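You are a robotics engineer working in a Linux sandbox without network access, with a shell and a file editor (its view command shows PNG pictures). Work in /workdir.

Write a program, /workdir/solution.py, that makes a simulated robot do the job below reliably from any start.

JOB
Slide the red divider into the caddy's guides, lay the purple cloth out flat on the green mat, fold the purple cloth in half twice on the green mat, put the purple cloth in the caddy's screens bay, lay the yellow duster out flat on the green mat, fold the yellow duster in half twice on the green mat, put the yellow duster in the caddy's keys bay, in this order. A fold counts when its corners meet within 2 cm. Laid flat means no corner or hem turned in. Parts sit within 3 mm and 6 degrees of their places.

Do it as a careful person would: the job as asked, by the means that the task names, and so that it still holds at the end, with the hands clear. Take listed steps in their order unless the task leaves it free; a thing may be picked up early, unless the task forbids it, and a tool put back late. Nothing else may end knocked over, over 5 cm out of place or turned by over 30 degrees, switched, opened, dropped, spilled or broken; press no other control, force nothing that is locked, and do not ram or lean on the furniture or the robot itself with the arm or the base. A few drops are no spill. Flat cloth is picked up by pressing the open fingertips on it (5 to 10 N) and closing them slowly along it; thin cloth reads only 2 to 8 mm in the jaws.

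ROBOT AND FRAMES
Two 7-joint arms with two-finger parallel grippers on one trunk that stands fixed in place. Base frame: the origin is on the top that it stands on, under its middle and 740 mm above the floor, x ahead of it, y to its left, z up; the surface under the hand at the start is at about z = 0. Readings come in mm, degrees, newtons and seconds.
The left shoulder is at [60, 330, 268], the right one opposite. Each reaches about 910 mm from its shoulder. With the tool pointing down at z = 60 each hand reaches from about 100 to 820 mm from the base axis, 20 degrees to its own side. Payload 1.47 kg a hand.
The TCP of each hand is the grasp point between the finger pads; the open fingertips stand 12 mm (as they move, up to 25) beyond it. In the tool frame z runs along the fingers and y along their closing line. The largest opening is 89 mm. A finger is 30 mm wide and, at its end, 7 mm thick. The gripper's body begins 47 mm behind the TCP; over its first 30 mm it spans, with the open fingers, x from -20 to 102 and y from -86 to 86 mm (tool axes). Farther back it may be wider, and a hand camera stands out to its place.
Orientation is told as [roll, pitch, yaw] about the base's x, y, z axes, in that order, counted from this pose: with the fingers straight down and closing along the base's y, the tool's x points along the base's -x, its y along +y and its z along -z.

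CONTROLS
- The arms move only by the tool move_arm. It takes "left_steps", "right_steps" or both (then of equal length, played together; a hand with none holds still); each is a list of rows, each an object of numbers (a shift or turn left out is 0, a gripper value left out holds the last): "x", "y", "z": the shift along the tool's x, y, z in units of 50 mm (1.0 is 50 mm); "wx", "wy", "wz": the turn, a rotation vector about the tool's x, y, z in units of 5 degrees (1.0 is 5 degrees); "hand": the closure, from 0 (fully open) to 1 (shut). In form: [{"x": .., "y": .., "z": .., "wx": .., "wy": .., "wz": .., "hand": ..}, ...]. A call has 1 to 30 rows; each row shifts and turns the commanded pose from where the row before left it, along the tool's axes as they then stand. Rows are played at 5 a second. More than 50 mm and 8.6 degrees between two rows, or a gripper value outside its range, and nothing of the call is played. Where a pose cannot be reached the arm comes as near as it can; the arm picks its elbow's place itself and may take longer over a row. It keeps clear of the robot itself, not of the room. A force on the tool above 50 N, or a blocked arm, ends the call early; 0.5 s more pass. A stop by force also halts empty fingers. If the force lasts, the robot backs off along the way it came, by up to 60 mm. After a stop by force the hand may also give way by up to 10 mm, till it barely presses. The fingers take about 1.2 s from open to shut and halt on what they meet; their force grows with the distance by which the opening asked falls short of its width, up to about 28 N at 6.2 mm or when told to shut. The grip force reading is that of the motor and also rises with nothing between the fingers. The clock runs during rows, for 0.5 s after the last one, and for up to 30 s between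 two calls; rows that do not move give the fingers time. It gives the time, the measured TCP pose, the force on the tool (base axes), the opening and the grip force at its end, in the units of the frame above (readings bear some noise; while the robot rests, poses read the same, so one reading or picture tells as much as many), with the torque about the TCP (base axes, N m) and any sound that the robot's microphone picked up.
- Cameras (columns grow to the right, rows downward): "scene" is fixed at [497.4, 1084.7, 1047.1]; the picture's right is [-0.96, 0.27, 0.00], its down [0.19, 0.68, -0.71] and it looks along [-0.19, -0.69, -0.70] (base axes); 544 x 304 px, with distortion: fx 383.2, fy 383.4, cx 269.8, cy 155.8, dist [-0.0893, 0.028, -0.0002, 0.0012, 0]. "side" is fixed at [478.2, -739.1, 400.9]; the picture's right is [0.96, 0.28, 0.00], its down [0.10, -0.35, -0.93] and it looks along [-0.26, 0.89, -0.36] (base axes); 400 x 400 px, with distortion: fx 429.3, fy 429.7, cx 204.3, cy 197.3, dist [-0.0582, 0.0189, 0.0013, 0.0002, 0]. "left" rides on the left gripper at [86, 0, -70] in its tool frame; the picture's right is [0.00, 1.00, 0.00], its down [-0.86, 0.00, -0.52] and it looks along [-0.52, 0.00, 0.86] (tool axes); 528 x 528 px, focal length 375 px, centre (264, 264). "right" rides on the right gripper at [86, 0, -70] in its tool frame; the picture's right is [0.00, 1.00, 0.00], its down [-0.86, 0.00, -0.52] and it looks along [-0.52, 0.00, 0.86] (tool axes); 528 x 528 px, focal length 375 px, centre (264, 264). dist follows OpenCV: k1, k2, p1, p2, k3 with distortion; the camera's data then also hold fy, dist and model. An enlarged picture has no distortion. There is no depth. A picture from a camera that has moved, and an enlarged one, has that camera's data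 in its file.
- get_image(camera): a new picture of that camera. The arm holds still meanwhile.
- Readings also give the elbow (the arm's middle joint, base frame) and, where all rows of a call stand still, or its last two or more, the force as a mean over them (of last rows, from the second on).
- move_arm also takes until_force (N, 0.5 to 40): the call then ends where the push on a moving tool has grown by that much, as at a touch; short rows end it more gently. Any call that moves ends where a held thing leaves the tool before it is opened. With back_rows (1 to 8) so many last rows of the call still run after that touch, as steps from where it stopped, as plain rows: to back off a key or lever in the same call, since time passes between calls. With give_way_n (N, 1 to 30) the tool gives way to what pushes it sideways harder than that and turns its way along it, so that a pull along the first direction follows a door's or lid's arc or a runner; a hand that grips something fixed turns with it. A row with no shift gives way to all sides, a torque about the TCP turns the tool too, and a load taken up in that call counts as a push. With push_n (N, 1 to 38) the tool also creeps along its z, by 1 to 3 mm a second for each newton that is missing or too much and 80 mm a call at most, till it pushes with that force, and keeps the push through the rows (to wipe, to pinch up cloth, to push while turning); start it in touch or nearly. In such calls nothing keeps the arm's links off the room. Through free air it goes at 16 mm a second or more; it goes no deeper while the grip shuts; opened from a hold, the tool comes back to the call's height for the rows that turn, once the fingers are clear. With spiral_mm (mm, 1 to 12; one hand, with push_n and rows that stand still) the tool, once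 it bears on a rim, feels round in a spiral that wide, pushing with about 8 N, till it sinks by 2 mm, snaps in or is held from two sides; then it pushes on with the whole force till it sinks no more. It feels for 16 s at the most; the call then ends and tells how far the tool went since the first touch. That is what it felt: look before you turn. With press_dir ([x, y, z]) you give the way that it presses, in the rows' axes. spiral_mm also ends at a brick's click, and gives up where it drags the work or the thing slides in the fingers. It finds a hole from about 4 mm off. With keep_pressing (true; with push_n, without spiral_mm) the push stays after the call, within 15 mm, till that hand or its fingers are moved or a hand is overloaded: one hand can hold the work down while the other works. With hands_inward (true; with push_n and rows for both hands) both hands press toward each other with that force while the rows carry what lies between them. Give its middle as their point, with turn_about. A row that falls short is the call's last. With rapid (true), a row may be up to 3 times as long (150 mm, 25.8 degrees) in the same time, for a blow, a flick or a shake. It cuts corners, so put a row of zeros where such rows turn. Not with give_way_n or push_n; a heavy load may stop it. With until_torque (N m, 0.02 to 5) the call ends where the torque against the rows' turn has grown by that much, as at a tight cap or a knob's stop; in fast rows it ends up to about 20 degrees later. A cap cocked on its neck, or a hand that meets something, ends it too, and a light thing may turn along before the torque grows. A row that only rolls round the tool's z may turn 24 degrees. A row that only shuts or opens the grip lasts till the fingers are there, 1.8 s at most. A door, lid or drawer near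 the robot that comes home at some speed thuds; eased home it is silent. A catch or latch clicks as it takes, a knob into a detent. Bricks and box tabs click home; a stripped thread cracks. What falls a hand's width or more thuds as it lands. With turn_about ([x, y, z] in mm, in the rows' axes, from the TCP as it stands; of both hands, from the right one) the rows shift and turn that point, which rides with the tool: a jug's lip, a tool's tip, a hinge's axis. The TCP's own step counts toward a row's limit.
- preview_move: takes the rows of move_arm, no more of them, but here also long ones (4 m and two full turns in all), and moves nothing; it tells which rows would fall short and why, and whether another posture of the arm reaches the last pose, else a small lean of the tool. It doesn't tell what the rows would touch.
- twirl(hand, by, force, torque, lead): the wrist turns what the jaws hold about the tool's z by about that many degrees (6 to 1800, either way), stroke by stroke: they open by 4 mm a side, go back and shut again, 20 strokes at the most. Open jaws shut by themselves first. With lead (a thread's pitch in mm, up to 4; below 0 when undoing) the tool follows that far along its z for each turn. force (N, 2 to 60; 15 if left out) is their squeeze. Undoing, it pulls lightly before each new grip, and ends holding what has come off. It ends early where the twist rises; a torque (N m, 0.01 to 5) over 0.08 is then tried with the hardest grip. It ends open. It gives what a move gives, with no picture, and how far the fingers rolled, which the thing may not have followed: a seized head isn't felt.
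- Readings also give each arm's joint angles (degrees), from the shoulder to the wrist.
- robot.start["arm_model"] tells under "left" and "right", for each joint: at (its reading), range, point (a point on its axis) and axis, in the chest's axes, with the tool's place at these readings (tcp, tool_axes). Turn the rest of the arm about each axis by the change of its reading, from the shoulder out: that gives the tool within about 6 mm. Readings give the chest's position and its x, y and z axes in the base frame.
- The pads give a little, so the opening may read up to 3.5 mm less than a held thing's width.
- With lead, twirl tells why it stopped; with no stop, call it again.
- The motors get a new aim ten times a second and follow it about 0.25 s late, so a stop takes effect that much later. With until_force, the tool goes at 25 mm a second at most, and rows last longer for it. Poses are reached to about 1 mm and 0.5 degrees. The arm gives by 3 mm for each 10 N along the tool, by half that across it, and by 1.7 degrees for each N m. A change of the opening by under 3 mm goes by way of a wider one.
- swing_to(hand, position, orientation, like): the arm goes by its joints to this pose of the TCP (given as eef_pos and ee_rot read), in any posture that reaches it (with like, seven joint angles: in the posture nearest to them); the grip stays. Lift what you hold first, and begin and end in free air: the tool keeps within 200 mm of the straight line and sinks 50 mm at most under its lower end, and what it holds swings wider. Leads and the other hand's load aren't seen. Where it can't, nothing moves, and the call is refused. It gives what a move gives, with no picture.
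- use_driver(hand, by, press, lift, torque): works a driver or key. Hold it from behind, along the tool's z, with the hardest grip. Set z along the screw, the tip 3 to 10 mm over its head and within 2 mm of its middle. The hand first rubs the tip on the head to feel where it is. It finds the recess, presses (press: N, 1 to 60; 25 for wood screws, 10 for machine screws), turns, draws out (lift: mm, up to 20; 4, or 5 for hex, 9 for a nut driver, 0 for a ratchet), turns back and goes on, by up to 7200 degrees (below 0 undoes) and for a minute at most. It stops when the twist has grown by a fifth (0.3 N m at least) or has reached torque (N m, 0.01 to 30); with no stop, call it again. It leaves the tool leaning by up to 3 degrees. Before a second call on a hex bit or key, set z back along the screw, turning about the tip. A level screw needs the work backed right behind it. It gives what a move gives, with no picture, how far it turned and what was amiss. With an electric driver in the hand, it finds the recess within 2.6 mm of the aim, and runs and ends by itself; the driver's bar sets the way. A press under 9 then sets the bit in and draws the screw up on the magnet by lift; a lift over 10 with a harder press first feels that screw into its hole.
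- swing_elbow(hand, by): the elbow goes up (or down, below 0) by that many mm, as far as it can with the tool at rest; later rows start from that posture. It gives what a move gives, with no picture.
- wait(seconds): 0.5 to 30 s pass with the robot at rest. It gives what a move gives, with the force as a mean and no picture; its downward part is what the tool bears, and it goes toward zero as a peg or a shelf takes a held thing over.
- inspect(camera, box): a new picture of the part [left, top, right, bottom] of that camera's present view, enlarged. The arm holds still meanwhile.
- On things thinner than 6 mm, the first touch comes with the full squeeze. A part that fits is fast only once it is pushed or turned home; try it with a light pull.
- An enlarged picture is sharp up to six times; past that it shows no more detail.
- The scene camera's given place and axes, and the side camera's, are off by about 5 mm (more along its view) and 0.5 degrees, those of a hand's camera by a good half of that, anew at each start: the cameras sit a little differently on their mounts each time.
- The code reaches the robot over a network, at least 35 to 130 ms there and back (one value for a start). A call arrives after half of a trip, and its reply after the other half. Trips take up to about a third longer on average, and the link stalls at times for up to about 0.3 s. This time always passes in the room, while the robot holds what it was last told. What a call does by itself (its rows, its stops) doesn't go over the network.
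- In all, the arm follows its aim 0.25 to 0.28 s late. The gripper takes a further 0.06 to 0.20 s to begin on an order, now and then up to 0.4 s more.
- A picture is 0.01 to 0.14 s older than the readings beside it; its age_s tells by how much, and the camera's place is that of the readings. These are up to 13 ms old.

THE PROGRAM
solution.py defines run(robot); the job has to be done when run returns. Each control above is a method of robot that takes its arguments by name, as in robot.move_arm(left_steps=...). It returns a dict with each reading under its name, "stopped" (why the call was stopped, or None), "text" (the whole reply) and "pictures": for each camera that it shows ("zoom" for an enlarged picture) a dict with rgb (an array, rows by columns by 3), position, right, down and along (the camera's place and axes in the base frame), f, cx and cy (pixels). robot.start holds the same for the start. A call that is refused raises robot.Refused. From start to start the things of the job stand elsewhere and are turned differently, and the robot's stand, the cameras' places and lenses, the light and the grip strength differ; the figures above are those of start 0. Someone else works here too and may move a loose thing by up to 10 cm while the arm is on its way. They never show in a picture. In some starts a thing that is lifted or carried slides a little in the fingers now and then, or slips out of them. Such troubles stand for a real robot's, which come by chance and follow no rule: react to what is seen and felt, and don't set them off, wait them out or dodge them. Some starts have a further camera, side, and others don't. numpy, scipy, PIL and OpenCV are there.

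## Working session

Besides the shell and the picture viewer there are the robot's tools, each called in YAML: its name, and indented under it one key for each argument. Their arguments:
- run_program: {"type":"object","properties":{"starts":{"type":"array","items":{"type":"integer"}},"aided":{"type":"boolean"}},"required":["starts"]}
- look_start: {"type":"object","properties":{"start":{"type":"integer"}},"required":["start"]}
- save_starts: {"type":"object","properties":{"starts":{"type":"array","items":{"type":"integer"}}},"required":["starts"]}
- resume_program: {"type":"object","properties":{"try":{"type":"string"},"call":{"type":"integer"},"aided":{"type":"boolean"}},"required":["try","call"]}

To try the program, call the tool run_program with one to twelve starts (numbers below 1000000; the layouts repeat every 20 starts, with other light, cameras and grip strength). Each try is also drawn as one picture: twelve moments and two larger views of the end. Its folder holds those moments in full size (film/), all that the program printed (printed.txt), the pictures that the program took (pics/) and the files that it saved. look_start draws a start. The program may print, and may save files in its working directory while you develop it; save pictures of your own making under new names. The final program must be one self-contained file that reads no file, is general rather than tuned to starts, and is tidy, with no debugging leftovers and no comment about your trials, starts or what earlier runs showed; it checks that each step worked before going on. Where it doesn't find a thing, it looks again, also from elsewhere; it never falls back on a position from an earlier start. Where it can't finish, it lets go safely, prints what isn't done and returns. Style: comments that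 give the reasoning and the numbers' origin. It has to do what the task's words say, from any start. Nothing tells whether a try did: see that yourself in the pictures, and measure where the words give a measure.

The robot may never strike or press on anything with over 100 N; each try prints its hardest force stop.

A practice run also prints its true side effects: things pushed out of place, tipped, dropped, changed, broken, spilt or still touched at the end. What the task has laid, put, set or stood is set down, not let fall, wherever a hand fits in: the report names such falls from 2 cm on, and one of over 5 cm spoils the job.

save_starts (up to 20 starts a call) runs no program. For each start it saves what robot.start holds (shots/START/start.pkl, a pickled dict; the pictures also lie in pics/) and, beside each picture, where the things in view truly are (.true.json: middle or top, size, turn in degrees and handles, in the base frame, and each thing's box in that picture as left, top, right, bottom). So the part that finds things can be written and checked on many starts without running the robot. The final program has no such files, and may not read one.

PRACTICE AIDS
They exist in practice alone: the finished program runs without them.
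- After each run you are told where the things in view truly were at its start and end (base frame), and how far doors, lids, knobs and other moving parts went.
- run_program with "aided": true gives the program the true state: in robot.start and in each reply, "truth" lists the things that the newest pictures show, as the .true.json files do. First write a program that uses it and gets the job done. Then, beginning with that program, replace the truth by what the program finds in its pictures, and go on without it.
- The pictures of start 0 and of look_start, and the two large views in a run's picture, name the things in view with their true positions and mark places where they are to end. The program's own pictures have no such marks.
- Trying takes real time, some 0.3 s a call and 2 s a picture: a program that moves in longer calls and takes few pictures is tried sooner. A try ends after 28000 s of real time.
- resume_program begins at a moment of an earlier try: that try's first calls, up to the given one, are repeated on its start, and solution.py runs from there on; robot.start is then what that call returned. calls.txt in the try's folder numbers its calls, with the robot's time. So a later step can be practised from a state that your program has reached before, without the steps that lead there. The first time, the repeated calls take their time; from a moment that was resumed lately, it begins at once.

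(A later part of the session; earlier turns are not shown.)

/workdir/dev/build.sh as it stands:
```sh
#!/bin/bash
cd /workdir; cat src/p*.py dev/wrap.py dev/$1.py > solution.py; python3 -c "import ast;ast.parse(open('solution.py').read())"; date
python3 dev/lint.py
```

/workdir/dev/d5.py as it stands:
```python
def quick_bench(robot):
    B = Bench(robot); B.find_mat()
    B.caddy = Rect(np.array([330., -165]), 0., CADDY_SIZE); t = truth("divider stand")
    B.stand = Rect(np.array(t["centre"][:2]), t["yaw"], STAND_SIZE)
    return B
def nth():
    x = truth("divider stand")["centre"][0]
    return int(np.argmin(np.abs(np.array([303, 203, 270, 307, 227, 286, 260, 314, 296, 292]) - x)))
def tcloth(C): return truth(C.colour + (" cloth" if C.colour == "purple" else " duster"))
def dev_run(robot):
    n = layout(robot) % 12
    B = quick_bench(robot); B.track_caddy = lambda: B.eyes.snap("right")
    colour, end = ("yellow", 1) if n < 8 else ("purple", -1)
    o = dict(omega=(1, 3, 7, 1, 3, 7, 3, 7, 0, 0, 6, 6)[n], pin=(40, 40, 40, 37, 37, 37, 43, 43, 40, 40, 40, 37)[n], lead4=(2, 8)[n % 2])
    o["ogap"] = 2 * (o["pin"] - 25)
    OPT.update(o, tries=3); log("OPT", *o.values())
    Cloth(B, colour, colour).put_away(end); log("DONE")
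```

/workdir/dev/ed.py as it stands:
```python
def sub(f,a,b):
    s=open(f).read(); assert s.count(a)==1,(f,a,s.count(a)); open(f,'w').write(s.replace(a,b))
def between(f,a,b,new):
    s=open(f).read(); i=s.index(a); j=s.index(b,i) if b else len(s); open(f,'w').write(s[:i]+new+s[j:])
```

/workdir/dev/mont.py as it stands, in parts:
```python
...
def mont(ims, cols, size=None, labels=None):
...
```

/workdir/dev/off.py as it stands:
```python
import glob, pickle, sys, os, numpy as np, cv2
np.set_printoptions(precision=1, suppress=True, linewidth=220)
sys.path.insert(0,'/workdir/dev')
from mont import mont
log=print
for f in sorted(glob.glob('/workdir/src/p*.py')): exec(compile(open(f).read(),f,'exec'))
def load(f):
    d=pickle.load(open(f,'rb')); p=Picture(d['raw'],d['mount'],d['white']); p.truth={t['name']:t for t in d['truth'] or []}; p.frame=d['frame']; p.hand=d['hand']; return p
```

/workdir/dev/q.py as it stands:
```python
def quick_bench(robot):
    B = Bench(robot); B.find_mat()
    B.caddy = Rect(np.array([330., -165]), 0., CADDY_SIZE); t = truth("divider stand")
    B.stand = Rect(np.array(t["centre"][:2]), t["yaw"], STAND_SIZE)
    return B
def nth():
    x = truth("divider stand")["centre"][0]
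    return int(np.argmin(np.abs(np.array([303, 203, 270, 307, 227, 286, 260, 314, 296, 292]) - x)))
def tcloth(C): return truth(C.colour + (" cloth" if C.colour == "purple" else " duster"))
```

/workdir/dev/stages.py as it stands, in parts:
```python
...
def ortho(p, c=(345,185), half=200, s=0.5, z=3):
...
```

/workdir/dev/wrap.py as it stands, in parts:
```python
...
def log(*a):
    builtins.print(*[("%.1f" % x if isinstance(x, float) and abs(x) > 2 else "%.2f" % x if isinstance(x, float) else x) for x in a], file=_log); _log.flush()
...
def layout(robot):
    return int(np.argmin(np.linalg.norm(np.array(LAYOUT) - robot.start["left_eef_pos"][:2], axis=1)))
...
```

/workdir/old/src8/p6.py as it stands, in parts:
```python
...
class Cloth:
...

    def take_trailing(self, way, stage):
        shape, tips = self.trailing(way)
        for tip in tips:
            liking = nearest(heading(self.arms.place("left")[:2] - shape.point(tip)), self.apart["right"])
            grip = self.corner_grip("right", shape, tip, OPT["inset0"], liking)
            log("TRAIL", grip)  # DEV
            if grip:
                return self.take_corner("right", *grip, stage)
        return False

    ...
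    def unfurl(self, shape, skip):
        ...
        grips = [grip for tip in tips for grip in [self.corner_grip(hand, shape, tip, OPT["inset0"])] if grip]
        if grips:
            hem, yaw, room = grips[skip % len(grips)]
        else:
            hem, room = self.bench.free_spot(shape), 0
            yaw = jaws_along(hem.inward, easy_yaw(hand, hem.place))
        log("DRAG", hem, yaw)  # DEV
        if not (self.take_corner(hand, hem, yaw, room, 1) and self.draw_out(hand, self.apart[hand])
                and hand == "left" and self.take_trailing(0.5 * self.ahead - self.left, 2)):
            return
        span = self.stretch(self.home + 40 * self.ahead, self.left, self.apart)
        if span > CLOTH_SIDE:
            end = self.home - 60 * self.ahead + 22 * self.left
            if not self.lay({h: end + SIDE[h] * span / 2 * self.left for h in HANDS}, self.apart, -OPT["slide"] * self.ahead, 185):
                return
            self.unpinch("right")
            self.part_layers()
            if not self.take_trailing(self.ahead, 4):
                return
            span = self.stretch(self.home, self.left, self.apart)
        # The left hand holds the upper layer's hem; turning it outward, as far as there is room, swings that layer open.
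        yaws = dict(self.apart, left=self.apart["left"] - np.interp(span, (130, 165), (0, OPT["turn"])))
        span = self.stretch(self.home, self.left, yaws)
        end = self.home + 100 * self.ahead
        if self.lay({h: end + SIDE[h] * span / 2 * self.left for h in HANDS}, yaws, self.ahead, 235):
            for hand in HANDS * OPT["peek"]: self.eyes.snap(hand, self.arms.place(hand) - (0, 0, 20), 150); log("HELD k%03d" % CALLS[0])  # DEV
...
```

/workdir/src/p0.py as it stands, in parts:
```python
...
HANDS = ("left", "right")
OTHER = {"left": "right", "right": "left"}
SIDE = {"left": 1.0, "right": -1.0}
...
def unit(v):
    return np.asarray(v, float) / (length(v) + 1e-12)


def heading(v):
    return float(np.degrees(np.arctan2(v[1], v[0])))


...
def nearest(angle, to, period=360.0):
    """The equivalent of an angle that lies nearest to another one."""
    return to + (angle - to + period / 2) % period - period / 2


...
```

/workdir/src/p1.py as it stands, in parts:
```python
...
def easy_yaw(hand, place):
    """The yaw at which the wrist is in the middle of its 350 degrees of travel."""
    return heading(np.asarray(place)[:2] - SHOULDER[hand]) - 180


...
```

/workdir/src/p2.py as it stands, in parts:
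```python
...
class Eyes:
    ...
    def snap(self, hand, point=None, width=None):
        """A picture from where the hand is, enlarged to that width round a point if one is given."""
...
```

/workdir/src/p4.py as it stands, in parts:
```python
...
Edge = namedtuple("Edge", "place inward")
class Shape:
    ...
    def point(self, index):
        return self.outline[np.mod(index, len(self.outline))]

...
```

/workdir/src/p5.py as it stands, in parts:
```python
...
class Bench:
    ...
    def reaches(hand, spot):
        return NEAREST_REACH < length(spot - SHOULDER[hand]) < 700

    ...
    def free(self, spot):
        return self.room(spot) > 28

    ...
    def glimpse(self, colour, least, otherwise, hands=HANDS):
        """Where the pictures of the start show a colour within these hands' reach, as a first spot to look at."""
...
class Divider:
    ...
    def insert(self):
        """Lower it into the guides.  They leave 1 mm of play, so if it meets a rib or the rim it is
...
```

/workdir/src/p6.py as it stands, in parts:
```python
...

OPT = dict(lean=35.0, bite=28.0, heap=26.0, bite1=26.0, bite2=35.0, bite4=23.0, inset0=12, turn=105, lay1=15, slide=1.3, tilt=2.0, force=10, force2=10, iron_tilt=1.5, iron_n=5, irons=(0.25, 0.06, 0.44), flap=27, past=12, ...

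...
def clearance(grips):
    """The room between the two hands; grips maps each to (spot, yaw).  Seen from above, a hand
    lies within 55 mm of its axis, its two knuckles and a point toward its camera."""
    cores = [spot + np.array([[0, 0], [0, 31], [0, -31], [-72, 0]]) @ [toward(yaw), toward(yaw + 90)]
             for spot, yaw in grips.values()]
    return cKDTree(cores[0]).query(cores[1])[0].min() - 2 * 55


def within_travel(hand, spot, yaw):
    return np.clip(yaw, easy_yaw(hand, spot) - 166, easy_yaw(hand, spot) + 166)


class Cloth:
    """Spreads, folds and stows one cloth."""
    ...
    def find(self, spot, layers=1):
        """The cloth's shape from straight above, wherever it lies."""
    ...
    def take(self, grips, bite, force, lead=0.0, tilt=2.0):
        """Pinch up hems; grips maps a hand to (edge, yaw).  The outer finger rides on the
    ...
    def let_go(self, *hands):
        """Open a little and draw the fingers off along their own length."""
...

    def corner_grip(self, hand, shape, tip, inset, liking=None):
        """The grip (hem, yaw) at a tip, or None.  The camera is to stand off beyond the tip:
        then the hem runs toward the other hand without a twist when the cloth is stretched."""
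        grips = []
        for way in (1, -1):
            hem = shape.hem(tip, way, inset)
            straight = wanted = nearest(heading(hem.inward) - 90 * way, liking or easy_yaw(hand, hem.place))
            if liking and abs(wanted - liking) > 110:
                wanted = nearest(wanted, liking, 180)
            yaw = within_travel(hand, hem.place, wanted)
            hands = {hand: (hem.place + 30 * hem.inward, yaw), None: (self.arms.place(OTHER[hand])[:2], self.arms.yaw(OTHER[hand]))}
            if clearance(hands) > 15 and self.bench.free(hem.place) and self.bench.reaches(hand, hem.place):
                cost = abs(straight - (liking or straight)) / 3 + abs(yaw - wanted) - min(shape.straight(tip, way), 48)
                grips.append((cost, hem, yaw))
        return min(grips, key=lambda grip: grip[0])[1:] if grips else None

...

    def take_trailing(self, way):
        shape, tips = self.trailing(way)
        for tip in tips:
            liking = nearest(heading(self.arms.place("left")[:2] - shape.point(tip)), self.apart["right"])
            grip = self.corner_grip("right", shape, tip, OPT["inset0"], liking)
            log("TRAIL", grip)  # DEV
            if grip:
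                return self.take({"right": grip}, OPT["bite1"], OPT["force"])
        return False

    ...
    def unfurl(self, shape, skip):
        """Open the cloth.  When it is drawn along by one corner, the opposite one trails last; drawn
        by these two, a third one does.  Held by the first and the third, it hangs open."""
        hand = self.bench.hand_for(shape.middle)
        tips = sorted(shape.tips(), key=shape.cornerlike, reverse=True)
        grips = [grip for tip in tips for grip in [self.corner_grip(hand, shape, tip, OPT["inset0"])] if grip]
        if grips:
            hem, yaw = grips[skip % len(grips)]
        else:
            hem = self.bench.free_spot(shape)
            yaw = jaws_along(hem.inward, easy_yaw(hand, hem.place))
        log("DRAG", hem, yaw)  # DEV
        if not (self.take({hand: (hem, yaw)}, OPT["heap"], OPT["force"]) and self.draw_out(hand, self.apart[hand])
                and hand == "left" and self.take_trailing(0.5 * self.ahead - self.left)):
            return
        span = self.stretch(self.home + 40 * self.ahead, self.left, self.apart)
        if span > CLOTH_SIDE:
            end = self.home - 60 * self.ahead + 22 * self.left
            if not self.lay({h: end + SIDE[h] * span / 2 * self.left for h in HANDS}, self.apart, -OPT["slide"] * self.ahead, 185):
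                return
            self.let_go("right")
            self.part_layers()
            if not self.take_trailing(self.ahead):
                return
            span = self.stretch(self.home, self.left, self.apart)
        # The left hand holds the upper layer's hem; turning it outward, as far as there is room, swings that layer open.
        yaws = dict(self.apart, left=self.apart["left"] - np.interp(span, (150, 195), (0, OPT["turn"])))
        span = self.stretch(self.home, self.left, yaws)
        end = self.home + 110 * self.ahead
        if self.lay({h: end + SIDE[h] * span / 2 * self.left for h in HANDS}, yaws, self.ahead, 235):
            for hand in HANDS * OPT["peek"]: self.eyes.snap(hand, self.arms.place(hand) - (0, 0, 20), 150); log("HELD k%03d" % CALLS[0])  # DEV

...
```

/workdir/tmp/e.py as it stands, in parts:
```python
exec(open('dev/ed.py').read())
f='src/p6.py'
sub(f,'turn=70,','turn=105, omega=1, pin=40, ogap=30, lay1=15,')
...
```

View /workdir/tmp/m.png

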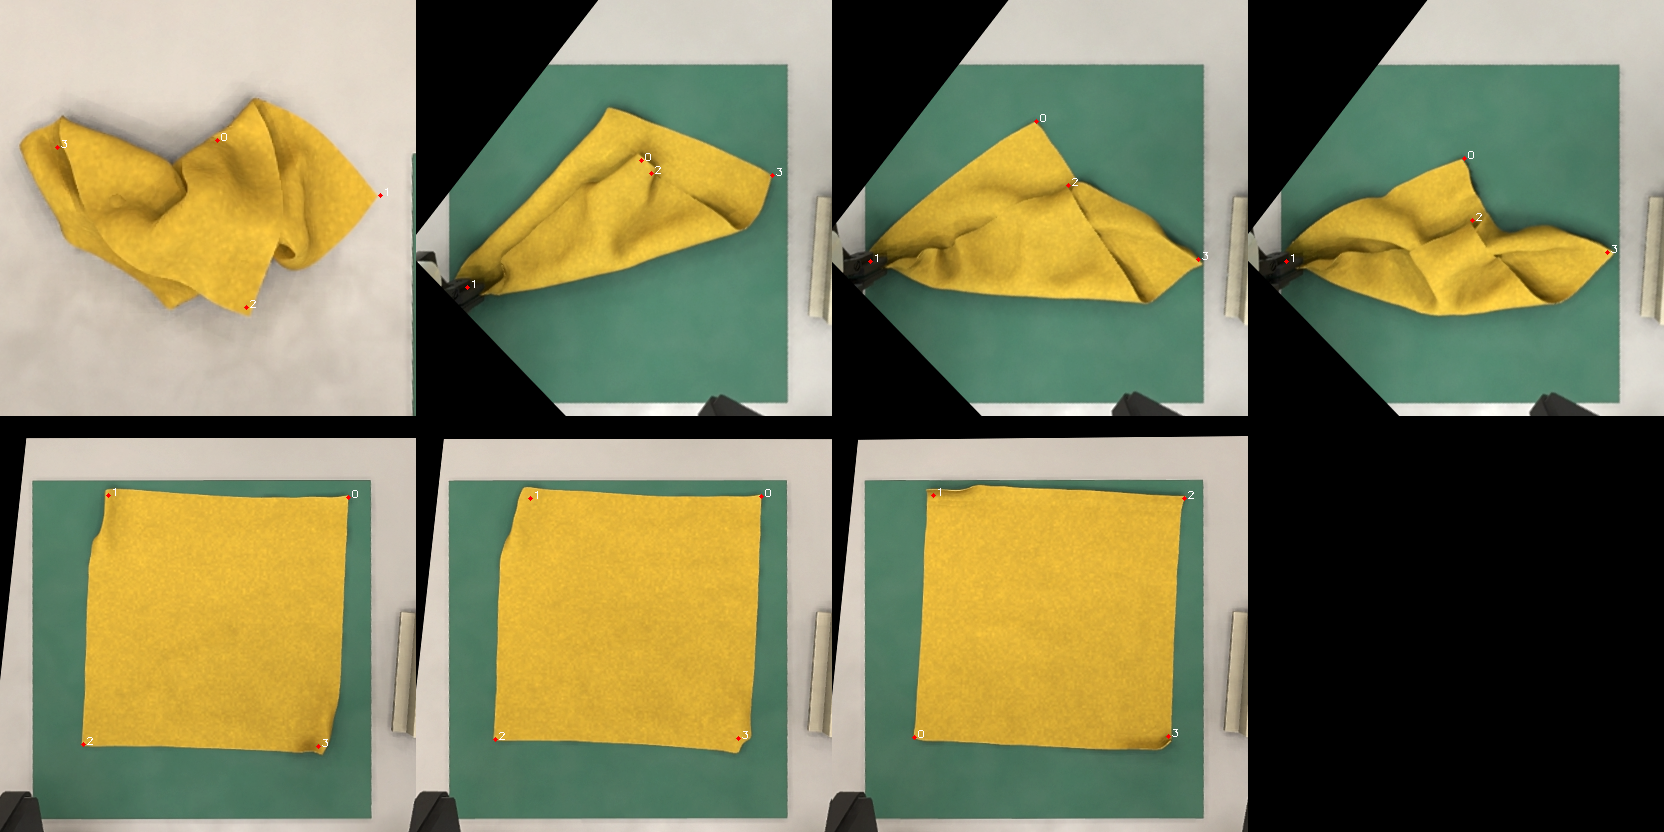

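```bash
cd /workdir && python3 - <<'E'
exec(open('dev/ed.py').read())
f='src/p6.py'
sub(f,'OPT = dict(','OPT = dict(diag=0, dd=22, dgap=36, dn=8, turnr=0, ')
sub(f,'''    def corner_grip(self, hand, shape, tip, inset, liking=None):''','''    def ridge_grip(self, hand, shape, tip, liking=None):
        """The grip (place, yaw) that pinches a ridge along the line that halves a tip, or None."""
        inward = unit(sum(unit(shape.point(tip + way * 30) - shape.point(tip + way * 4)) for way in (1, -1)))
        place = shape.point(tip) + OPT["dd"] * inward
        yaw = nearest(heading(inward), liking or easy_yaw(hand, place))
        if liking and abs(yaw - liking) > 110:
            yaw = nearest(yaw, liking, 180)
        yaw = within_travel(hand, place, yaw)
        hands = {hand: (place, yaw), None: (self.arms.place(OTHER[hand])[:2], self.arms.yaw(OTHER[hand]))}
        if clearance(hands) > 15 and self.bench.free(place) and self.bench.reaches(hand, place):
            return Edge(place, np.zeros(2)), yaw

    def any_grip(self, stage, hand, shape, tip, liking=None):
        return self.ridge_grip(hand, shape, tip, liking) if OPT["diag"] & stage else self.corner_grip(hand, shape, tip, OPT["inset0"], liking)

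    def take_any(self, stage, hand, grip):
        ok = self.take({hand: grip}, OPT["dgap"] - 8, OPT["dn"]) if OPT["diag"] & stage else self.take({hand: grip}, OPT["heap"], OPT["force"])
        if OPT["peek"]: self.eyes.snap(hand, self.arms.place(hand) - (0, 0, 20), 150); log("HELD k%03d" % CALLS[0])  # DEV
        return ok

    def corner_grip(self, hand, shape, tip, inset, liking=None):''')
sub(f,'def take_trailing(self, way)','def take_trailing(self, way, stage)')
sub(f,'self.corner_grip("right", shape, tip, OPT["inset0"], liking)','self.any_grip(stage, "right", shape, tip, liking)')
sub(f,'self.take({"right": grip}, OPT["bite1"], OPT["force"])','self.take_any(stage, "right", grip)')
sub(f,'[self.corner_grip(hand, shape, tip, OPT["inset0"])]','[self.any_grip(1, hand, shape, tip)]')
sub(f,'self.take({hand: (hem, yaw)}, OPT["heap"], OPT["force"])','self.take_any(1, hand, (hem, yaw))')
sub(f,'self.take_trailing(0.5 * self.ahead - self.left)','self.take_trailing(0.5 * self.ahead - self.left, 2)')
sub(f,'self.take_trailing(self.ahead)','self.take_trailing(self.ahead, 4)')
sub(f,'''        yaws = dict(self.apart, left=self.apart["left"] - np.interp(span, (150, 195), (0, OPT["turn"])))
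''','''        yaws = {hand: self.apart[hand] - SIDE[hand] * np.interp(span, (150, 195), (0, turn)) for hand, turn in zip(HANDS, (OPT["turn"], OPT["turnr"]))}
''')
E
cat > dev/b8.py <<'E'
def dev_run(robot):
    n = layout(robot) % 12
    B = quick_bench(robot)
    colour = "yellow" if n < 8 else "purple"
    dd, dgap = ((16, 28), (20, 34), (25, 40), (30, 32))[n % 4]
    turn = (45, 75, 55)[n // 4]
    o = dict(diag=7, dd=dd, dgap=dgap, turn=turn, turnr=turn)
    OPT.update(o); log("OPT", *o.values())
    C = Cloth(B, colour, colour)
    C.unfurl(C.find(B.glimpse(colour, 4000, C.home)), 0); C.let_go(*HANDS)
    C.find(C.home); log("DONE")
E
cat dev/q.py dev/b8.py > dev/d5.py; dev/build.sh d5
```

```text
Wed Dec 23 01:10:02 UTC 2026
attr? from_matrix 466
attr? from_matrix 185
unused ['nth', 'tcloth']
opt {'taut', 'tilt', 'bite1', 'flip', 'smfirst', 'arc'}
```

run_program:
  starts: [0,1,2,3,4,5,6,7,8,9,10,11]
  aided: true

```text
start 0: the program ran to its end; ended at 196 s after 82 calls; force stops 0; side effects: none; picture: runs/056_start0/film.png
truly, at the start (base frame, mm): red divider middle [303.0, -27.0, 34.0], turned -1.0 degrees; purple cloth middle [249.0, 497.0, 20.0], its own corners [[263.0, 506.0, 1.0], [242.0, 410.0, 1.0], [243.0, 420.0, 2.0], [193.0, 580.0, 1.0]], 21% lying open; green mat top [320.0, 190.0, 2.0], turned 90.0 degrees; caddy's screens bay top [240.0, -165.0, 4.0], turned -90.0 degrees; yellow duster middle [456.0, 494.0, 20.0], its own corners [[497.0, 484.0, 1.0], [463.0, 382.0, 1.0], [393.0, 466.0, 38.0], [493.0, 584.0, 1.0]], 28% lying open; caddy's keys bay top [420.0, -165.0, 4.0], turned -90.0 degrees; divider stand middle [303.0, -27.0, 11.0], turned -1.0 degrees; cleaning caddy middle [330.0, -165.0, 23.0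], turned -90.0 degrees
truly, at the end (base frame, mm): red divider middle [303.0, -27.0, 34.0], turned -1.0 degrees; purple cloth middle [249.0, 497.0, 20.0], its own corners [[263.0, 506.0, 1.0], [242.0, 410.0, 1.0], [243.0, 420.0, 2.0], [193.0, 580.0, 1.0]], 21% lying open; green mat top [320.0, 190.0, 2.0], turned 90.0 degrees; caddy's screens bay top [240.0, -165.0, 4.0], turned -90.0 degrees; yellow duster middle [368.0, 160.0, 8.0], its own corners [[333.0, 106.0, 3.0], [474.0, 287.0, 20.0], [480.0, 56.0, 15.0], [234.0, 69.0, 14.0]], 61% lying open; caddy's keys bay top [420.0, -165.0, 4.0], turned -90.0 degrees; cleaning caddy middle [330.0, -165.0, 23.0], turned -90.0 degrees; divider stand middle [303.0, -27.0, 11.0], turned -1.0 degrees; lead plug middle [260.0, -408.0, 7.0], turned 0.0 degrees; lead plug middle [296.0, -428.0, 7.0], turned 0.0 degrees; lead plug middle [188.0, -398.0, 7.0], turned 0.0 degrees; lead plug middle [224.0, -448.0, 7.0], turned 0.0 degrees

start 1: the program ran to its end; ended at 129 s after 53 calls; force stops 0; side effects: none; picture: runs/056_start1/film.png
truly, at the start (base frame, mm): red divider middle [203.0, -25.0, 34.0], turned -8.0 degrees; purple cloth middle [248.0, 497.0, 20.0], its own corners [[263.0, 506.0, 1.0], [242.0, 410.0, 1.0], [242.0, 420.0, 2.0], [193.0, 580.0, 1.0]], 21% lying open; green mat top [320.0, 190.0, 2.0], turned 90.0 degrees; caddy's screens bay top [240.0, -165.0, 4.0], turned -90.0 degrees; yellow duster middle [456.0, 494.0, 20.0], its own corners [[497.0, 484.0, 1.0], [463.0, 382.0, 1.0], [393.0, 466.0, 38.0], [493.0, 584.0, 1.0]], 28% lying open; caddy's keys bay top [420.0, -165.0, 4.0], turned -90.0 degrees; divider stand middle [203.0, -25.0, 11.0], turned -8.0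 degrees; cleaning caddy middle [330.0, -165.0, 23.0], turned -90.0 degrees
truly, at the end (base frame, mm): red divider middle [203.0, -25.0, 34.0], turned -8.0 degrees; purple cloth middle [248.0, 497.0, 20.0], its own corners [[263.0, 506.0, 1.0], [242.0, 410.0, 1.0], [242.0, 420.0, 2.0], [193.0, 580.0, 1.0]], 21% lying open; green mat top [320.0, 190.0, 2.0], turned 90.0 degrees; caddy's screens bay top [240.0, -165.0, 4.0], turned -90.0 degrees; yellow duster middle [334.0, 201.0, 7.0], its own corners [[446.0, 218.0, 3.0], [263.0, 368.0, 13.0], [446.0, 198.0, 5.0], [319.0, 31.0, 3.0]], 46% lying open; caddy's keys bay top [420.0, -165.0, 4.0], turned -90.0 degrees; cleaning caddy middle [330.0, -165.0, 23.0], turned -90.0 degrees; divider stand middle [203.0, -25.0, 11.0], turned -8.0 degrees; lead plug middle [260.0, -408.0, 7.0], turned 0.0 degrees; lead plug middle [296.0, -428.0, 7.0], turned 0.0 degrees; lead plug middle [188.0, -398.0, 7.0], turned 0.0 degrees; lead plug middle [224.0, -448.0, 7.0], turned 0.0 degrees

start 2: the program ran to its end; ended at 167 s after 70 calls; force stops 0; side effects: none; picture: runs/056_start2/film.png
truly, at the start (base frame, mm): red divider middle [270.0, -32.0, 34.0], turned -4.0 degrees; purple cloth middle [249.0, 497.0, 20.0], its own corners [[263.0, 506.0, 1.0], [242.0, 410.0, 1.0], [243.0, 420.0, 2.0], [193.0, 580.0, 1.0]], 21% lying open; green mat top [320.0, 190.0, 2.0], turned 90.0 degrees; caddy's screens bay top [240.0, -165.0, 4.0], turned -90.0 degrees; yellow duster middle [456.0, 494.0, 20.0], its own corners [[497.0, 484.0, 1.0], [463.0, 382.0, 1.0], [393.0, 466.0, 38.0], [493.0, 584.0, 1.0]], 28% lying open; caddy's keys bay top [420.0, -165.0, 4.0], turned -90.0 degrees; divider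 stand middle [270.0, -32.0, 11.0], turned -4.0 degrees; cleaning caddy middle [330.0, -165.0, 23.0], turned -90.0 degrees
truly, at the end (base frame, mm): red divider middle [270.0, -32.0, 34.0], turned -4.0 degrees; purple cloth middle [249.0, 497.0, 20.0], its own corners [[263.0, 506.0, 1.0], [242.0, 410.0, 1.0], [243.0, 420.0, 2.0], [193.0, 580.0, 1.0]], 21% lying open; green mat top [320.0, 190.0, 2.0], turned 90.0 degrees; caddy's screens bay top [240.0, -165.0, 4.0], turned -90.0 degrees; yellow duster middle [393.0, 133.0, 8.0], its own corners [[459.0, 58.0, 4.0], [477.0, 287.0, 3.0], [481.0, 48.0, 11.0], [238.0, 52.0, 13.0]], 46% lying open; caddy's keys bay top [420.0, -165.0, 4.0], turned -90.0 degrees; cleaning caddy middle [330.0, -165.0, 23.0], turned -90.0 degrees; divider stand middle [270.0, -32.0, 11.0], turned -4.0 degrees; lead plug middle [260.0, -408.0, 7.0], turned 0.0 degrees; lead plug middle [296.0, -428.0, 7.0], turned 0.0 degrees; lead plug middle [188.0, -398.0, 7.0], turned 0.0 degrees; lead plug middle [224.0, -448.0, 7.0], turned 0.0 degrees

start 3: the program ran to its end; ended at 75 s after 36 calls; force stops 0; side effects: none; picture: runs/056_start3/film.png
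truly, at the start (base frame, mm): red divider middle [307.0, -29.0, 34.0], turned 1.0 degrees; purple cloth middle [248.0, 497.0, 20.0], its own corners [[263.0, 506.0, 1.0], [242.0, 410.0, 1.0], [242.0, 420.0, 2.0], [193.0, 580.0, 1.0]], 21% lying open; green mat top [320.0, 190.0, 2.0], turned 90.0 degrees; caddy's screens bay top [240.0, -165.0, 4.0], turned -90.0 degrees; yellow duster middle [456.0, 494.0, 20.0], its own corners [[497.0, 484.0, 1.0], [463.0, 382.0, 1.0], [393.0, 466.0, 38.0], [493.0, 584.0, 1.0]], 28% lying open; caddy's keys bay top [420.0, -165.0, 4.0], turned -90.0 degrees; divider stand middle [307.0, -29.0, 11.0], turned 1.0 degrees; cleaning caddy middle [330.0, -165.0, 23.0], turned -90.0 degrees
truly, at the end (base frame, mm): red divider middle [307.0, -29.0, 34.0], turned 1.0 degrees; purple cloth middle [248.0, 497.0, 20.0], its own corners [[263.0, 506.0, 1.0], [242.0, 410.0, 1.0], [242.0, 420.0, 2.0], [193.0, 580.0, 1.0]], 21% lying open; green mat top [320.0, 190.0, 2.0], turned 90.0 degrees; caddy's screens bay top [240.0, -165.0, 4.0], turned -90.0 degrees; yellow duster middle [468.0, 125.0, 21.0], its own corners [[477.0, 147.0, 3.0], [573.0, 24.0, 1.0], [559.0, 112.0, 3.0], [418.0, 201.0, 7.0]], 35% lying open; caddy's keys bay top [420.0, -165.0, 4.0], turned -90.0 degrees; cleaning caddy middle [330.0, -165.0, 23.0], turned -90.0 degrees; divider stand middle [307.0, -29.0, 11.0], turned 1.0 degrees; lead plug middle [260.0, -408.0, 7.0], turned 0.0 degrees; lead plug middle [296.0, -428.0, 7.0], turned 0.0 degrees; lead plug middle [188.0, -398.0, 7.0], turned 0.0 degrees; lead plug middle [224.0, -448.0, 7.0], turned 0.0 degrees

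start 4: the program ran to its end; ended at 201 s after 88 calls; force stops 0; side effects: none; picture: runs/056_start4/film.png
truly, at the start (base frame, mm): red divider middle [227.0, -31.0, 34.0], turned 3.0 degrees; purple cloth middle [249.0, 497.0, 20.0], its own corners [[263.0, 506.0, 1.0], [242.0, 410.0, 1.0], [243.0, 420.0, 2.0], [193.0, 580.0, 1.0]], 21% lying open; green mat top [320.0, 190.0, 2.0], turned 90.0 degrees; caddy's screens bay top [240.0, -165.0, 4.0], turned -90.0 degrees; yellow duster middle [456.0, 494.0, 20.0], its own corners [[497.0, 484.0, 1.0], [463.0, 382.0, 1.0], [393.0, 466.0, 38.0], [493.0, 584.0, 1.0]], 28% lying open; caddy's keys bay top [420.0, -165.0, 4.0], turned -90.0 degrees; divider stand middle [227.0, -31.0, 11.0], turned 3.0 degrees; cleaning caddy middle [330.0, -165.0, 23.0], turned -90.0 degrees
truly, at the end (base frame, mm): red divider middle [227.0, -31.0, 34.0], turned 3.0 degrees; purple cloth middle [249.0, 497.0, 20.0], its own corners [[263.0, 506.0, 1.0], [242.0, 410.0, 1.0], [243.0, 420.0, 2.0], [193.0, 580.0, 1.0]], 21% lying open; green mat top [320.0, 190.0, 2.0], turned 90.0 degrees; caddy's screens bay top [240.0, -165.0, 4.0], turned -90.0 degrees; yellow duster middle [394.0, 139.0, 10.0], its own corners [[459.0, 62.0, 11.0], [477.0, 291.0, 16.0], [482.0, 58.0, 16.0], [238.0, 67.0, 16.0]], 43% lying open; caddy's keys bay top [420.0, -165.0, 4.0], turned -90.0 degrees; cleaning caddy middle [330.0, -165.0, 23.0], turned -90.0 degrees; divider stand middle [227.0, -31.0, 11.0], turned 3.0 degrees; lead plug middle [260.0, -408.0, 7.0], turned 0.0 degrees; lead plug middle [296.0, -428.0, 7.0], turned 0.0 degrees; lead plug middle [188.0, -398.0, 7.0], turned 0.0 degrees; lead plug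 middle [224.0, -448.0, 7.0], turned 0.0 degrees

start 5: the program ran to its end; ended at 196 s after 82 calls; force stops 0; side effects: none; picture: runs/056_start5/film.png
truly, at the start (base frame, mm): red divider middle [286.0, -30.0, 34.0], turned -1.0 degrees; purple cloth middle [248.0, 497.0, 20.0], its own corners [[263.0, 506.0, 1.0], [242.0, 410.0, 1.0], [242.0, 420.0, 2.0], [193.0, 580.0, 1.0]], 21% lying open; green mat top [320.0, 190.0, 2.0], turned 90.0 degrees; caddy's screens bay top [240.0, -165.0, 4.0], turned -90.0 degrees; yellow duster middle [456.0, 494.0, 20.0], its own corners [[497.0, 484.0, 1.0], [463.0, 382.0, 1.0], [393.0, 466.0, 38.0], [493.0, 584.0, 1.0]], 28% lying open; caddy's keys bay top [420.0, -165.0, 4.0], turned -90.0 degrees; divider stand middle [286.0, -30.0, 11.0], turned -1.0 degrees; cleaning caddy middle [330.0, -165.0, 23.0], turned -90.0 degrees
truly, at the end (base frame, mm): red divider middle [286.0, -30.0, 34.0], turned -1.0 degrees; purple cloth middle [248.0, 497.0, 20.0], its own corners [[263.0, 506.0, 1.0], [242.0, 410.0, 1.0], [242.0, 420.0, 2.0], [193.0, 580.0, 1.0]], 21% lying open; green mat top [320.0, 190.0, 2.0], turned 90.0 degrees; caddy's screens bay top [240.0, -165.0, 4.0], turned -90.0 degrees; yellow duster middle [377.0, 156.0, 9.0], its own corners [[380.0, 78.0, 17.0], [477.0, 287.0, 10.0], [476.0, 51.0, 13.0], [241.0, 84.0, 12.0]], 50% lying open; caddy's keys bay top [420.0, -165.0, 4.0], turned -90.0 degrees; cleaning caddy middle [330.0, -165.0, 23.0], turned -90.0 degrees; divider stand middle [286.0, -30.0, 11.0], turned -1.0 degrees; lead plug middle [260.0, -408.0, 7.0], turned 0.0 degrees; lead plug middle [296.0, -428.0, 7.0], turned 0.0 degrees; lead plug middle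 [188.0, -398.0, 7.0], turned 0.0 degrees; lead plug middle [224.0, -448.0, 7.0], turned 0.0 degrees

start 6: the program ran to its end; ended at 169 s after 70 calls; force stops 0; side effects: none; picture: runs/056_start6/film.png
truly, at the start (base frame, mm): red divider middle [260.0, -25.0, 34.0], turned -7.0 degrees; purple cloth middle [249.0, 497.0, 20.0], its own corners [[263.0, 506.0, 1.0], [242.0, 410.0, 1.0], [243.0, 420.0, 2.0], [193.0, 580.0, 1.0]], 21% lying open; green mat top [320.0, 190.0, 2.0], turned 90.0 degrees; caddy's screens bay top [240.0, -165.0, 4.0], turned -90.0 degrees; yellow duster middle [456.0, 494.0, 20.0], its own corners [[497.0, 484.0, 1.0], [463.0, 382.0, 1.0], [393.0, 466.0, 38.0], [493.0, 584.0, 1.0]], 28% lying open; caddy's keys bay top [420.0, -165.0, 4.0], turned -90.0 degrees; divider stand middle [260.0, -25.0, 11.0], turned -7.0 degrees; cleaning caddy middle [330.0, -165.0, 23.0], turned -90.0 degrees
truly, at the end (base frame, mm): red divider middle [260.0, -25.0, 34.0], turned -7.0 degrees; purple cloth middle [249.0, 497.0, 20.0], its own corners [[263.0, 506.0, 1.0], [242.0, 410.0, 1.0], [243.0, 420.0, 2.0], [193.0, 580.0, 1.0]], 21% lying open; green mat top [320.0, 190.0, 2.0], turned 90.0 degrees; caddy's screens bay top [240.0, -165.0, 4.0], turned -90.0 degrees; yellow duster middle [348.0, 185.0, 4.0], its own corners [[454.0, 52.0, 3.0], [486.0, 286.0, 3.0], [252.0, 328.0, 3.0], [200.0, 77.0, 3.0]], 93% lying open; caddy's keys bay top [420.0, -165.0, 4.0], turned -90.0 degrees; cleaning caddy middle [330.0, -165.0, 23.0], turned -90.0 degrees; divider stand middle [260.0, -25.0, 11.0], turned -7.0 degrees; lead plug middle [260.0, -408.0, 7.0], turned 0.0 degrees; lead plug middle [296.0, -428.0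, 7.0], turned 0.0 degrees; lead plug middle [188.0, -398.0, 7.0], turned 0.0 degrees; lead plug middle [224.0, -448.0, 7.0], turned 0.0 degrees

start 7: the program ran to its end; ended at 76 s after 36 calls; force stops 0; side effects: none; picture: runs/056_start7/film.png
truly, at the start (base frame, mm): red divider middle [314.0, -27.0, 34.0], turned -2.0 degrees; purple cloth middle [248.0, 497.0, 20.0], its own corners [[263.0, 506.0, 1.0], [242.0, 410.0, 1.0], [242.0, 420.0, 2.0], [193.0, 580.0, 1.0]], 21% lying open; green mat top [320.0, 190.0, 2.0], turned 90.0 degrees; caddy's screens bay top [240.0, -165.0, 4.0], turned -90.0 degrees; yellow duster middle [456.0, 494.0, 20.0], its own corners [[497.0, 484.0, 1.0], [463.0, 382.0, 1.0], [393.0, 466.0, 38.0], [493.0, 584.0, 1.0]], 28% lying open; caddy's keys bay top [420.0, -165.0, 4.0], turned -90.0 degrees; divider stand middle [314.0, -27.0, 11.0], turned -2.0 degrees; cleaning caddy middle [330.0, -165.0, 23.0], turned -90.0 degrees
truly, at the end (base frame, mm): red divider middle [314.0, -27.0, 34.0], turned -2.0 degrees; purple cloth middle [248.0, 497.0, 20.0], its own corners [[263.0, 506.0, 1.0], [242.0, 410.0, 1.0], [242.0, 420.0, 2.0], [193.0, 580.0, 1.0]], 21% lying open; green mat top [320.0, 190.0, 2.0], turned 90.0 degrees; caddy's screens bay top [240.0, -165.0, 4.0], turned -90.0 degrees; yellow duster middle [495.0, 144.0, 17.0], its own corners [[500.0, 158.0, 1.0], [624.0, 188.0, 1.0], [550.0, 181.0, 1.0], [436.0, 124.0, 10.0]], 35% lying open; caddy's keys bay top [420.0, -165.0, 4.0], turned -90.0 degrees; cleaning caddy middle [330.0, -165.0, 23.0], turned -90.0 degrees; divider stand middle [314.0, -27.0, 11.0], turned -2.0 degrees; lead plug middle [260.0, -408.0, 7.0],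 turned 0.0 degrees; lead plug middle [296.0, -428.0, 7.0], turned 0.0 degrees; lead plug middle [188.0, -398.0, 7.0], turned 0.0 degrees; lead plug middle [224.0, -448.0, 7.0], turned 0.0 degrees; lead plug middle [152.0, -458.0, 7.0], turned 0.0 degrees

start 8: the program ran to its end; ended at 134 s after 53 calls; force stops 0; side effects: none; picture: runs/056_start8/film.png
truly, at the start (base frame, mm): red divider middle [296.0, -26.0, 34.0], turned -5.0 degrees; purple cloth middle [249.0, 497.0, 20.0], its own corners [[263.0, 506.0, 1.0], [242.0, 410.0, 1.0], [243.0, 420.0, 2.0], [193.0, 580.0, 1.0]], 21% lying open; green mat top [320.0, 190.0, 2.0], turned 90.0 degrees; caddy's screens bay top [240.0, -165.0, 4.0], turned -90.0 degrees; yellow duster middle [456.0, 494.0, 20.0], its own corners [[497.0, 484.0, 1.0], [463.0, 382.0, 1.0], [393.0, 466.0, 38.0], [493.0, 584.0, 1.0]], 28% lying open; caddy's keys bay top [420.0, -165.0, 4.0], turned -90.0 degrees; divider stand middle [296.0, -26.0, 11.0], turned -5.0 degrees; cleaning caddy middle [330.0, -165.0, 23.0], turned -90.0 degrees
truly, at the end (base frame, mm): red divider middle [296.0, -26.0, 34.0], turned -5.0 degrees; purple cloth middle [334.0, 202.0, 8.0], its own corners [[459.0, 198.0, 7.0], [279.0, 43.0, 6.0], [423.0, 228.0, 3.0], [333.0, 313.0, 3.0]], 47% lying open; green mat top [320.0, 190.0, 2.0], turned 90.0 degrees; caddy's screens bay top [240.0, -165.0, 4.0], turned -90.0 degrees; yellow duster middle [456.0, 494.0, 20.0], its own corners [[497.0, 484.0, 1.0], [463.0, 382.0, 1.0], [393.0, 466.0, 38.0], [493.0, 584.0, 1.0]], 28% lying open; caddy's keys bay top [420.0, -165.0, 4.0], turned -90.0 degrees; cleaning caddy middle [330.0, -165.0, 23.0], turned -90.0 degrees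; divider stand middle [296.0, -26.0, 11.0], turned -5.0 degrees; lead plug middle [260.0, -408.0, 7.0], turned 0.0 degrees; lead plug middle [296.0, -428.0, 7.0], turned 0.0 degrees; lead plug middle [188.0, -398.0, 7.0], turned 0.0 degrees; lead plug middle [224.0, -448.0, 7.0], turned 0.0 degrees

start 9: the program ran to its end; ended at 184 s after 75 calls; force stops 0; side effects: none; picture: runs/056_start9/film.png
truly, at the start (base frame, mm): red divider middle [292.0, -31.0, 34.0], turned 5.0 degrees; purple cloth middle [249.0, 497.0, 20.0], its own corners [[263.0, 506.0, 1.0], [242.0, 410.0, 1.0], [243.0, 420.0, 2.0], [193.0, 580.0, 1.0]], 21% lying open; green mat top [320.0, 190.0, 2.0], turned 90.0 degrees; caddy's screens bay top [240.0, -165.0, 4.0], turned -90.0 degrees; yellow duster middle [456.0, 494.0, 20.0], its own corners [[497.0, 484.0, 1.0], [463.0, 382.0, 1.0], [393.0, 466.0, 38.0], [493.0, 584.0, 1.0]], 28% lying open; caddy's keys bay top [420.0, -165.0, 4.0], turned -90.0 degrees; divider stand middle [292.0, -31.0, 11.0], turned 5.0 degrees; cleaning caddy middle [330.0, -165.0, 23.0], turned -90.0 degrees
truly, at the end (base frame, mm): red divider middle [292.0, -31.0, 34.0], turned 5.0 degrees; purple cloth middle [393.0, 168.0, 10.0], its own corners [[310.0, 132.0, 8.0], [295.0, 49.0, 3.0], [477.0, 63.0, 10.0], [476.0, 270.0, 6.0]], 52% lying open; green mat top [320.0, 190.0, 2.0], turned 90.0 degrees; caddy's screens bay top [240.0, -165.0, 4.0], turned -90.0 degrees; yellow duster middle [456.0, 494.0, 20.0], its own corners [[497.0, 484.0, 1.0], [463.0, 382.0, 1.0], [393.0, 466.0, 38.0], [493.0, 584.0, 1.0]], 28% lying open; caddy's keys bay top [420.0, -165.0, 4.0], turned -90.0 degrees; cleaning caddy middle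 [330.0, -165.0, 23.0], turned -90.0 degrees; divider stand middle [292.0, -31.0, 11.0], turned 5.0 degrees; lead plug middle [260.0, -408.0, 7.0], turned 0.0 degrees; lead plug middle [296.0, -428.0, 7.0], turned 0.0 degrees; lead plug middle [188.0, -398.0, 7.0], turned 0.0 degrees; lead plug middle [224.0, -448.0, 7.0], turned 0.0 degrees

start 10: the program ran to its end; ended at 174 s after 69 calls; force stops 0; side effects: none; picture: runs/056_start10/film.png
truly, at the start (base frame, mm): red divider middle [285.0, -29.0, 34.0], turned -6.0 degrees; purple cloth middle [248.0, 497.0, 20.0], its own corners [[263.0, 506.0, 1.0], [242.0, 410.0, 1.0], [242.0, 420.0, 2.0], [193.0, 580.0, 1.0]], 21% lying open; green mat top [320.0, 190.0, 2.0], turned 90.0 degrees; caddy's screens bay top [240.0, -165.0, 4.0], turned -90.0 degrees; yellow duster middle [456.0, 494.0, 20.0], its own corners [[497.0, 484.0, 1.0], [463.0, 382.0, 1.0], [393.0, 466.0, 38.0], [493.0, 584.0, 1.0]], 28% lying open; caddy's keys bay top [420.0, -165.0, 4.0], turned -90.0 degrees; divider stand middle [285.0, -29.0, 11.0], turned -6.0 degrees; cleaning caddy middle [330.0, -165.0, 23.0], turned -90.0 degrees
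truly, at the end (base frame, mm): red divider middle [285.0, -29.0, 34.0], turned -6.0 degrees; purple cloth middle [375.0, 160.0, 9.0], its own corners [[326.0, 117.0, 25.0], [240.0, 71.0, 4.0], [479.0, 45.0, 9.0], [472.0, 283.0, 18.0]], 59% lying open; green mat top [320.0, 190.0, 2.0], turned 90.0 degrees; caddy's screens bay top [240.0, -165.0, 4.0], turned -90.0 degrees; yellow duster middle [456.0, 494.0, 20.0], its own corners [[497.0, 484.0, 1.0], [463.0, 382.0, 1.0], [393.0, 466.0, 38.0], [493.0, 584.0, 1.0]], 28% lying open; caddy's keys bay top [420.0, -165.0, 4.0], turned -90.0 degrees; cleaning caddy middle [330.0, -165.0, 23.0], turned -90.0 degrees; divider stand middle [285.0, -29.0, 11.0], turned -6.0 degrees; lead plug middle [260.0, -408.0, 7.0], turned 0.0 degrees; lead plug middle [296.0, -428.0, 7.0], turned 0.0 degrees; lead plug middle [188.0, -398.0, 7.0], turned 0.0 degrees; lead plug middle [224.0, -448.0, 7.0], turned 0.0 degrees

start 11: the program ran to its end; ended at 166 s after 68 calls; force stops 0; side effects: none; picture: runs/056_start11/film.png
truly, at the start (base frame, mm): red divider middle [230.0, -26.0, 34.0], turned -6.0 degrees; purple cloth middle [249.0, 497.0, 20.0], its own corners [[263.0, 506.0, 1.0], [242.0, 410.0, 1.0], [243.0, 420.0, 2.0], [193.0, 580.0, 1.0]], 21% lying open; green mat top [320.0, 190.0, 2.0], turned 90.0 degrees; caddy's screens bay top [240.0, -165.0, 4.0], turned -90.0 degrees; yellow duster middle [456.0, 494.0, 20.0], its own corners [[497.0, 484.0, 1.0], [463.0, 382.0, 1.0], [393.0, 466.0, 38.0], [493.0, 584.0, 1.0]], 28% lying open; divider stand middle [230.0, -26.0, 11.0], turned -6.0 degrees; cleaning caddy middle [330.0, -165.0, 23.0], turned -90.0 degrees
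truly, at the end (base frame, mm): red divider middle [230.0, -26.0, 34.0], turned -6.0 degrees; purple cloth middle [311.0, 209.0, 8.0], its own corners [[392.0, 197.0, 18.0], [247.0, 43.0, 3.0], [428.0, 199.0, 4.0], [313.0, 346.0, 14.0]], 45% lying open; green mat top [320.0, 190.0, 2.0], turned 90.0 degrees; caddy's screens bay top [240.0, -165.0, 4.0], turned -90.0 degrees; yellow duster middle [456.0, 494.0, 20.0], its own corners [[497.0, 484.0, 1.0], [463.0, 382.0, 1.0], [393.0, 466.0, 38.0], [493.0, 584.0, 1.0]], 28% lying open; caddy's keys bay top [420.0, -165.0, 4.0], turned -90.0 degrees; cleaning caddy middle [330.0, -165.0, 23.0], turned -90.0 degrees; divider stand middle [230.0, -26.0, 11.0], turned -6.0 degrees; lead plug middle [260.0, -408.0, 7.0], turned 0.0 degrees; lead plug middle [296.0, -428.0, 7.0], turned 0.0 degrees; lead plug middle [188.0, -398.0, 7.0], turned 0.0 degrees; lead plug middle [224.0, -448.0, 7.0], turned 0.0 degrees
```

```bash
cd /workdir; for i in 0 1 2 3 4 5 6 7 8 9 10 11; do echo $i $(grep -E "^(OPT|TAKE|SPAN)" runs/056_start$i/log.txt | sed -E "s/[{}':]//g; s/TAKE/T/; s/left|right//" | tr '\n' '|'); done; cat > dev/uh.py <<'E'
import sys; sys.path.insert(0,'/workdir/dev')
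from stages import *
ims=[];L=[];H=[];HL=[]
for d in sorted(glob.glob('/workdir/runs/%s_*'%sys.argv[1]),key=lambda d:int(d.split('start')[1])):
    t=open(d+'/log.txt').read(); n=d.split('start')[1]
    k=re.findall(r"SHAPE (k\d+) cover",t)[-1]; ims.append(ortho(load(d+'/'+k+'.pkl'),(355,175),160,0.8,3)); L.append(n+' '+k)
    if len(sys.argv)>2:
        k=re.findall(r"HELD (k\d+)",t)[int(sys.argv[2])]; H.append(cv2.resize(np.ascontiguousarray(load(d+'/'+k+'.pkl').raw['rgb'][:,:,::-1]),(256,256),interpolation=cv2.INTER_AREA)); HL.append(n+' '+k)
cv2.imwrite('/workdir/tmp/m.png',mont(ims+H,6,None,L+HL))
E
python3 dev/uh.py 056 0
```

```text
0 OPT 7 16 28 45 45|T 20 0.0|T 28 2.1|T 20 0.0|T 28 2.2|SPAN 335.0 2.1 2.2|T 20 1.6|SPAN 195.7 2.1 1.60|SPAN 203.0 2.1 1.60|
1 OPT 7 20 34 45 45|T 26 0.0|T 34 1.7|T 26 0.8|SPAN 326.3 1.70 0.00|
2 OPT 7 25 40 45 45|T 32 1.8|T 32 2.0|SPAN 325.8 1.80 2.00|T 32 1.6|SPAN 197.6 1.80 1.60|SPAN 204.9 1.80 1.60|
3 OPT 7 30 32 45 45|T 24 1.2|
4 OPT 7 16 28 75 75|T 20 0.1|T 28 1.4|T 20 0.0|T 28 1.8|SPAN 332.5 1.40 1.60|T 20 0.0|T 28 2.2|SPAN 194.6 1.40 2.2|SPAN 205.1 1.40 2.2|
5 OPT 7 20 34 75 75|T 26 0.0|T 34 2.1|T 26 0.1|T 34 2.2|SPAN 322.4 2.1 2.2|T 26 1.9|SPAN 195.2 2.1 1.90|SPAN 191.4 2.4 1.90|
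6 OPT 7 25 40 75 75|T 32 1.5|T 32 1.7|SPAN 322.4 1.50 2.00|T 32 1.4|SPAN 197.5 1.50 1.40|SPAN 203.6 1.50 1.10|
7 OPT 7 30 32 75 75|T 24 0.9|
8 OPT 7 16 28 55 55|T 20 0.2|T 28 1.5|T 20 1.1|SPAN 302.3 1.50 0.30|
9 OPT 7 20 34 55 55|T 26 1.9|T 26 0.0|T 34 2.1|SPAN 302.5 2.00 2.1|T 26 2.1|SPAN 176.6 1.70 2.1|SPAN 185.9 1.70 2.1|
10 OPT 7 25 40 55 55|T 32 3.3|T 32 1.6|SPAN 295.4 3.3 1.60|T 32 2.2|SPAN 190.5 2.00 2.2|SPAN 201.2 2.1 2.2|
11 OPT 7 30 32 55 55|T 24 2.2|T 24 0.7|T 32 7.9|T 27 2.1|SPAN 276.9 2.2 2.1|
```

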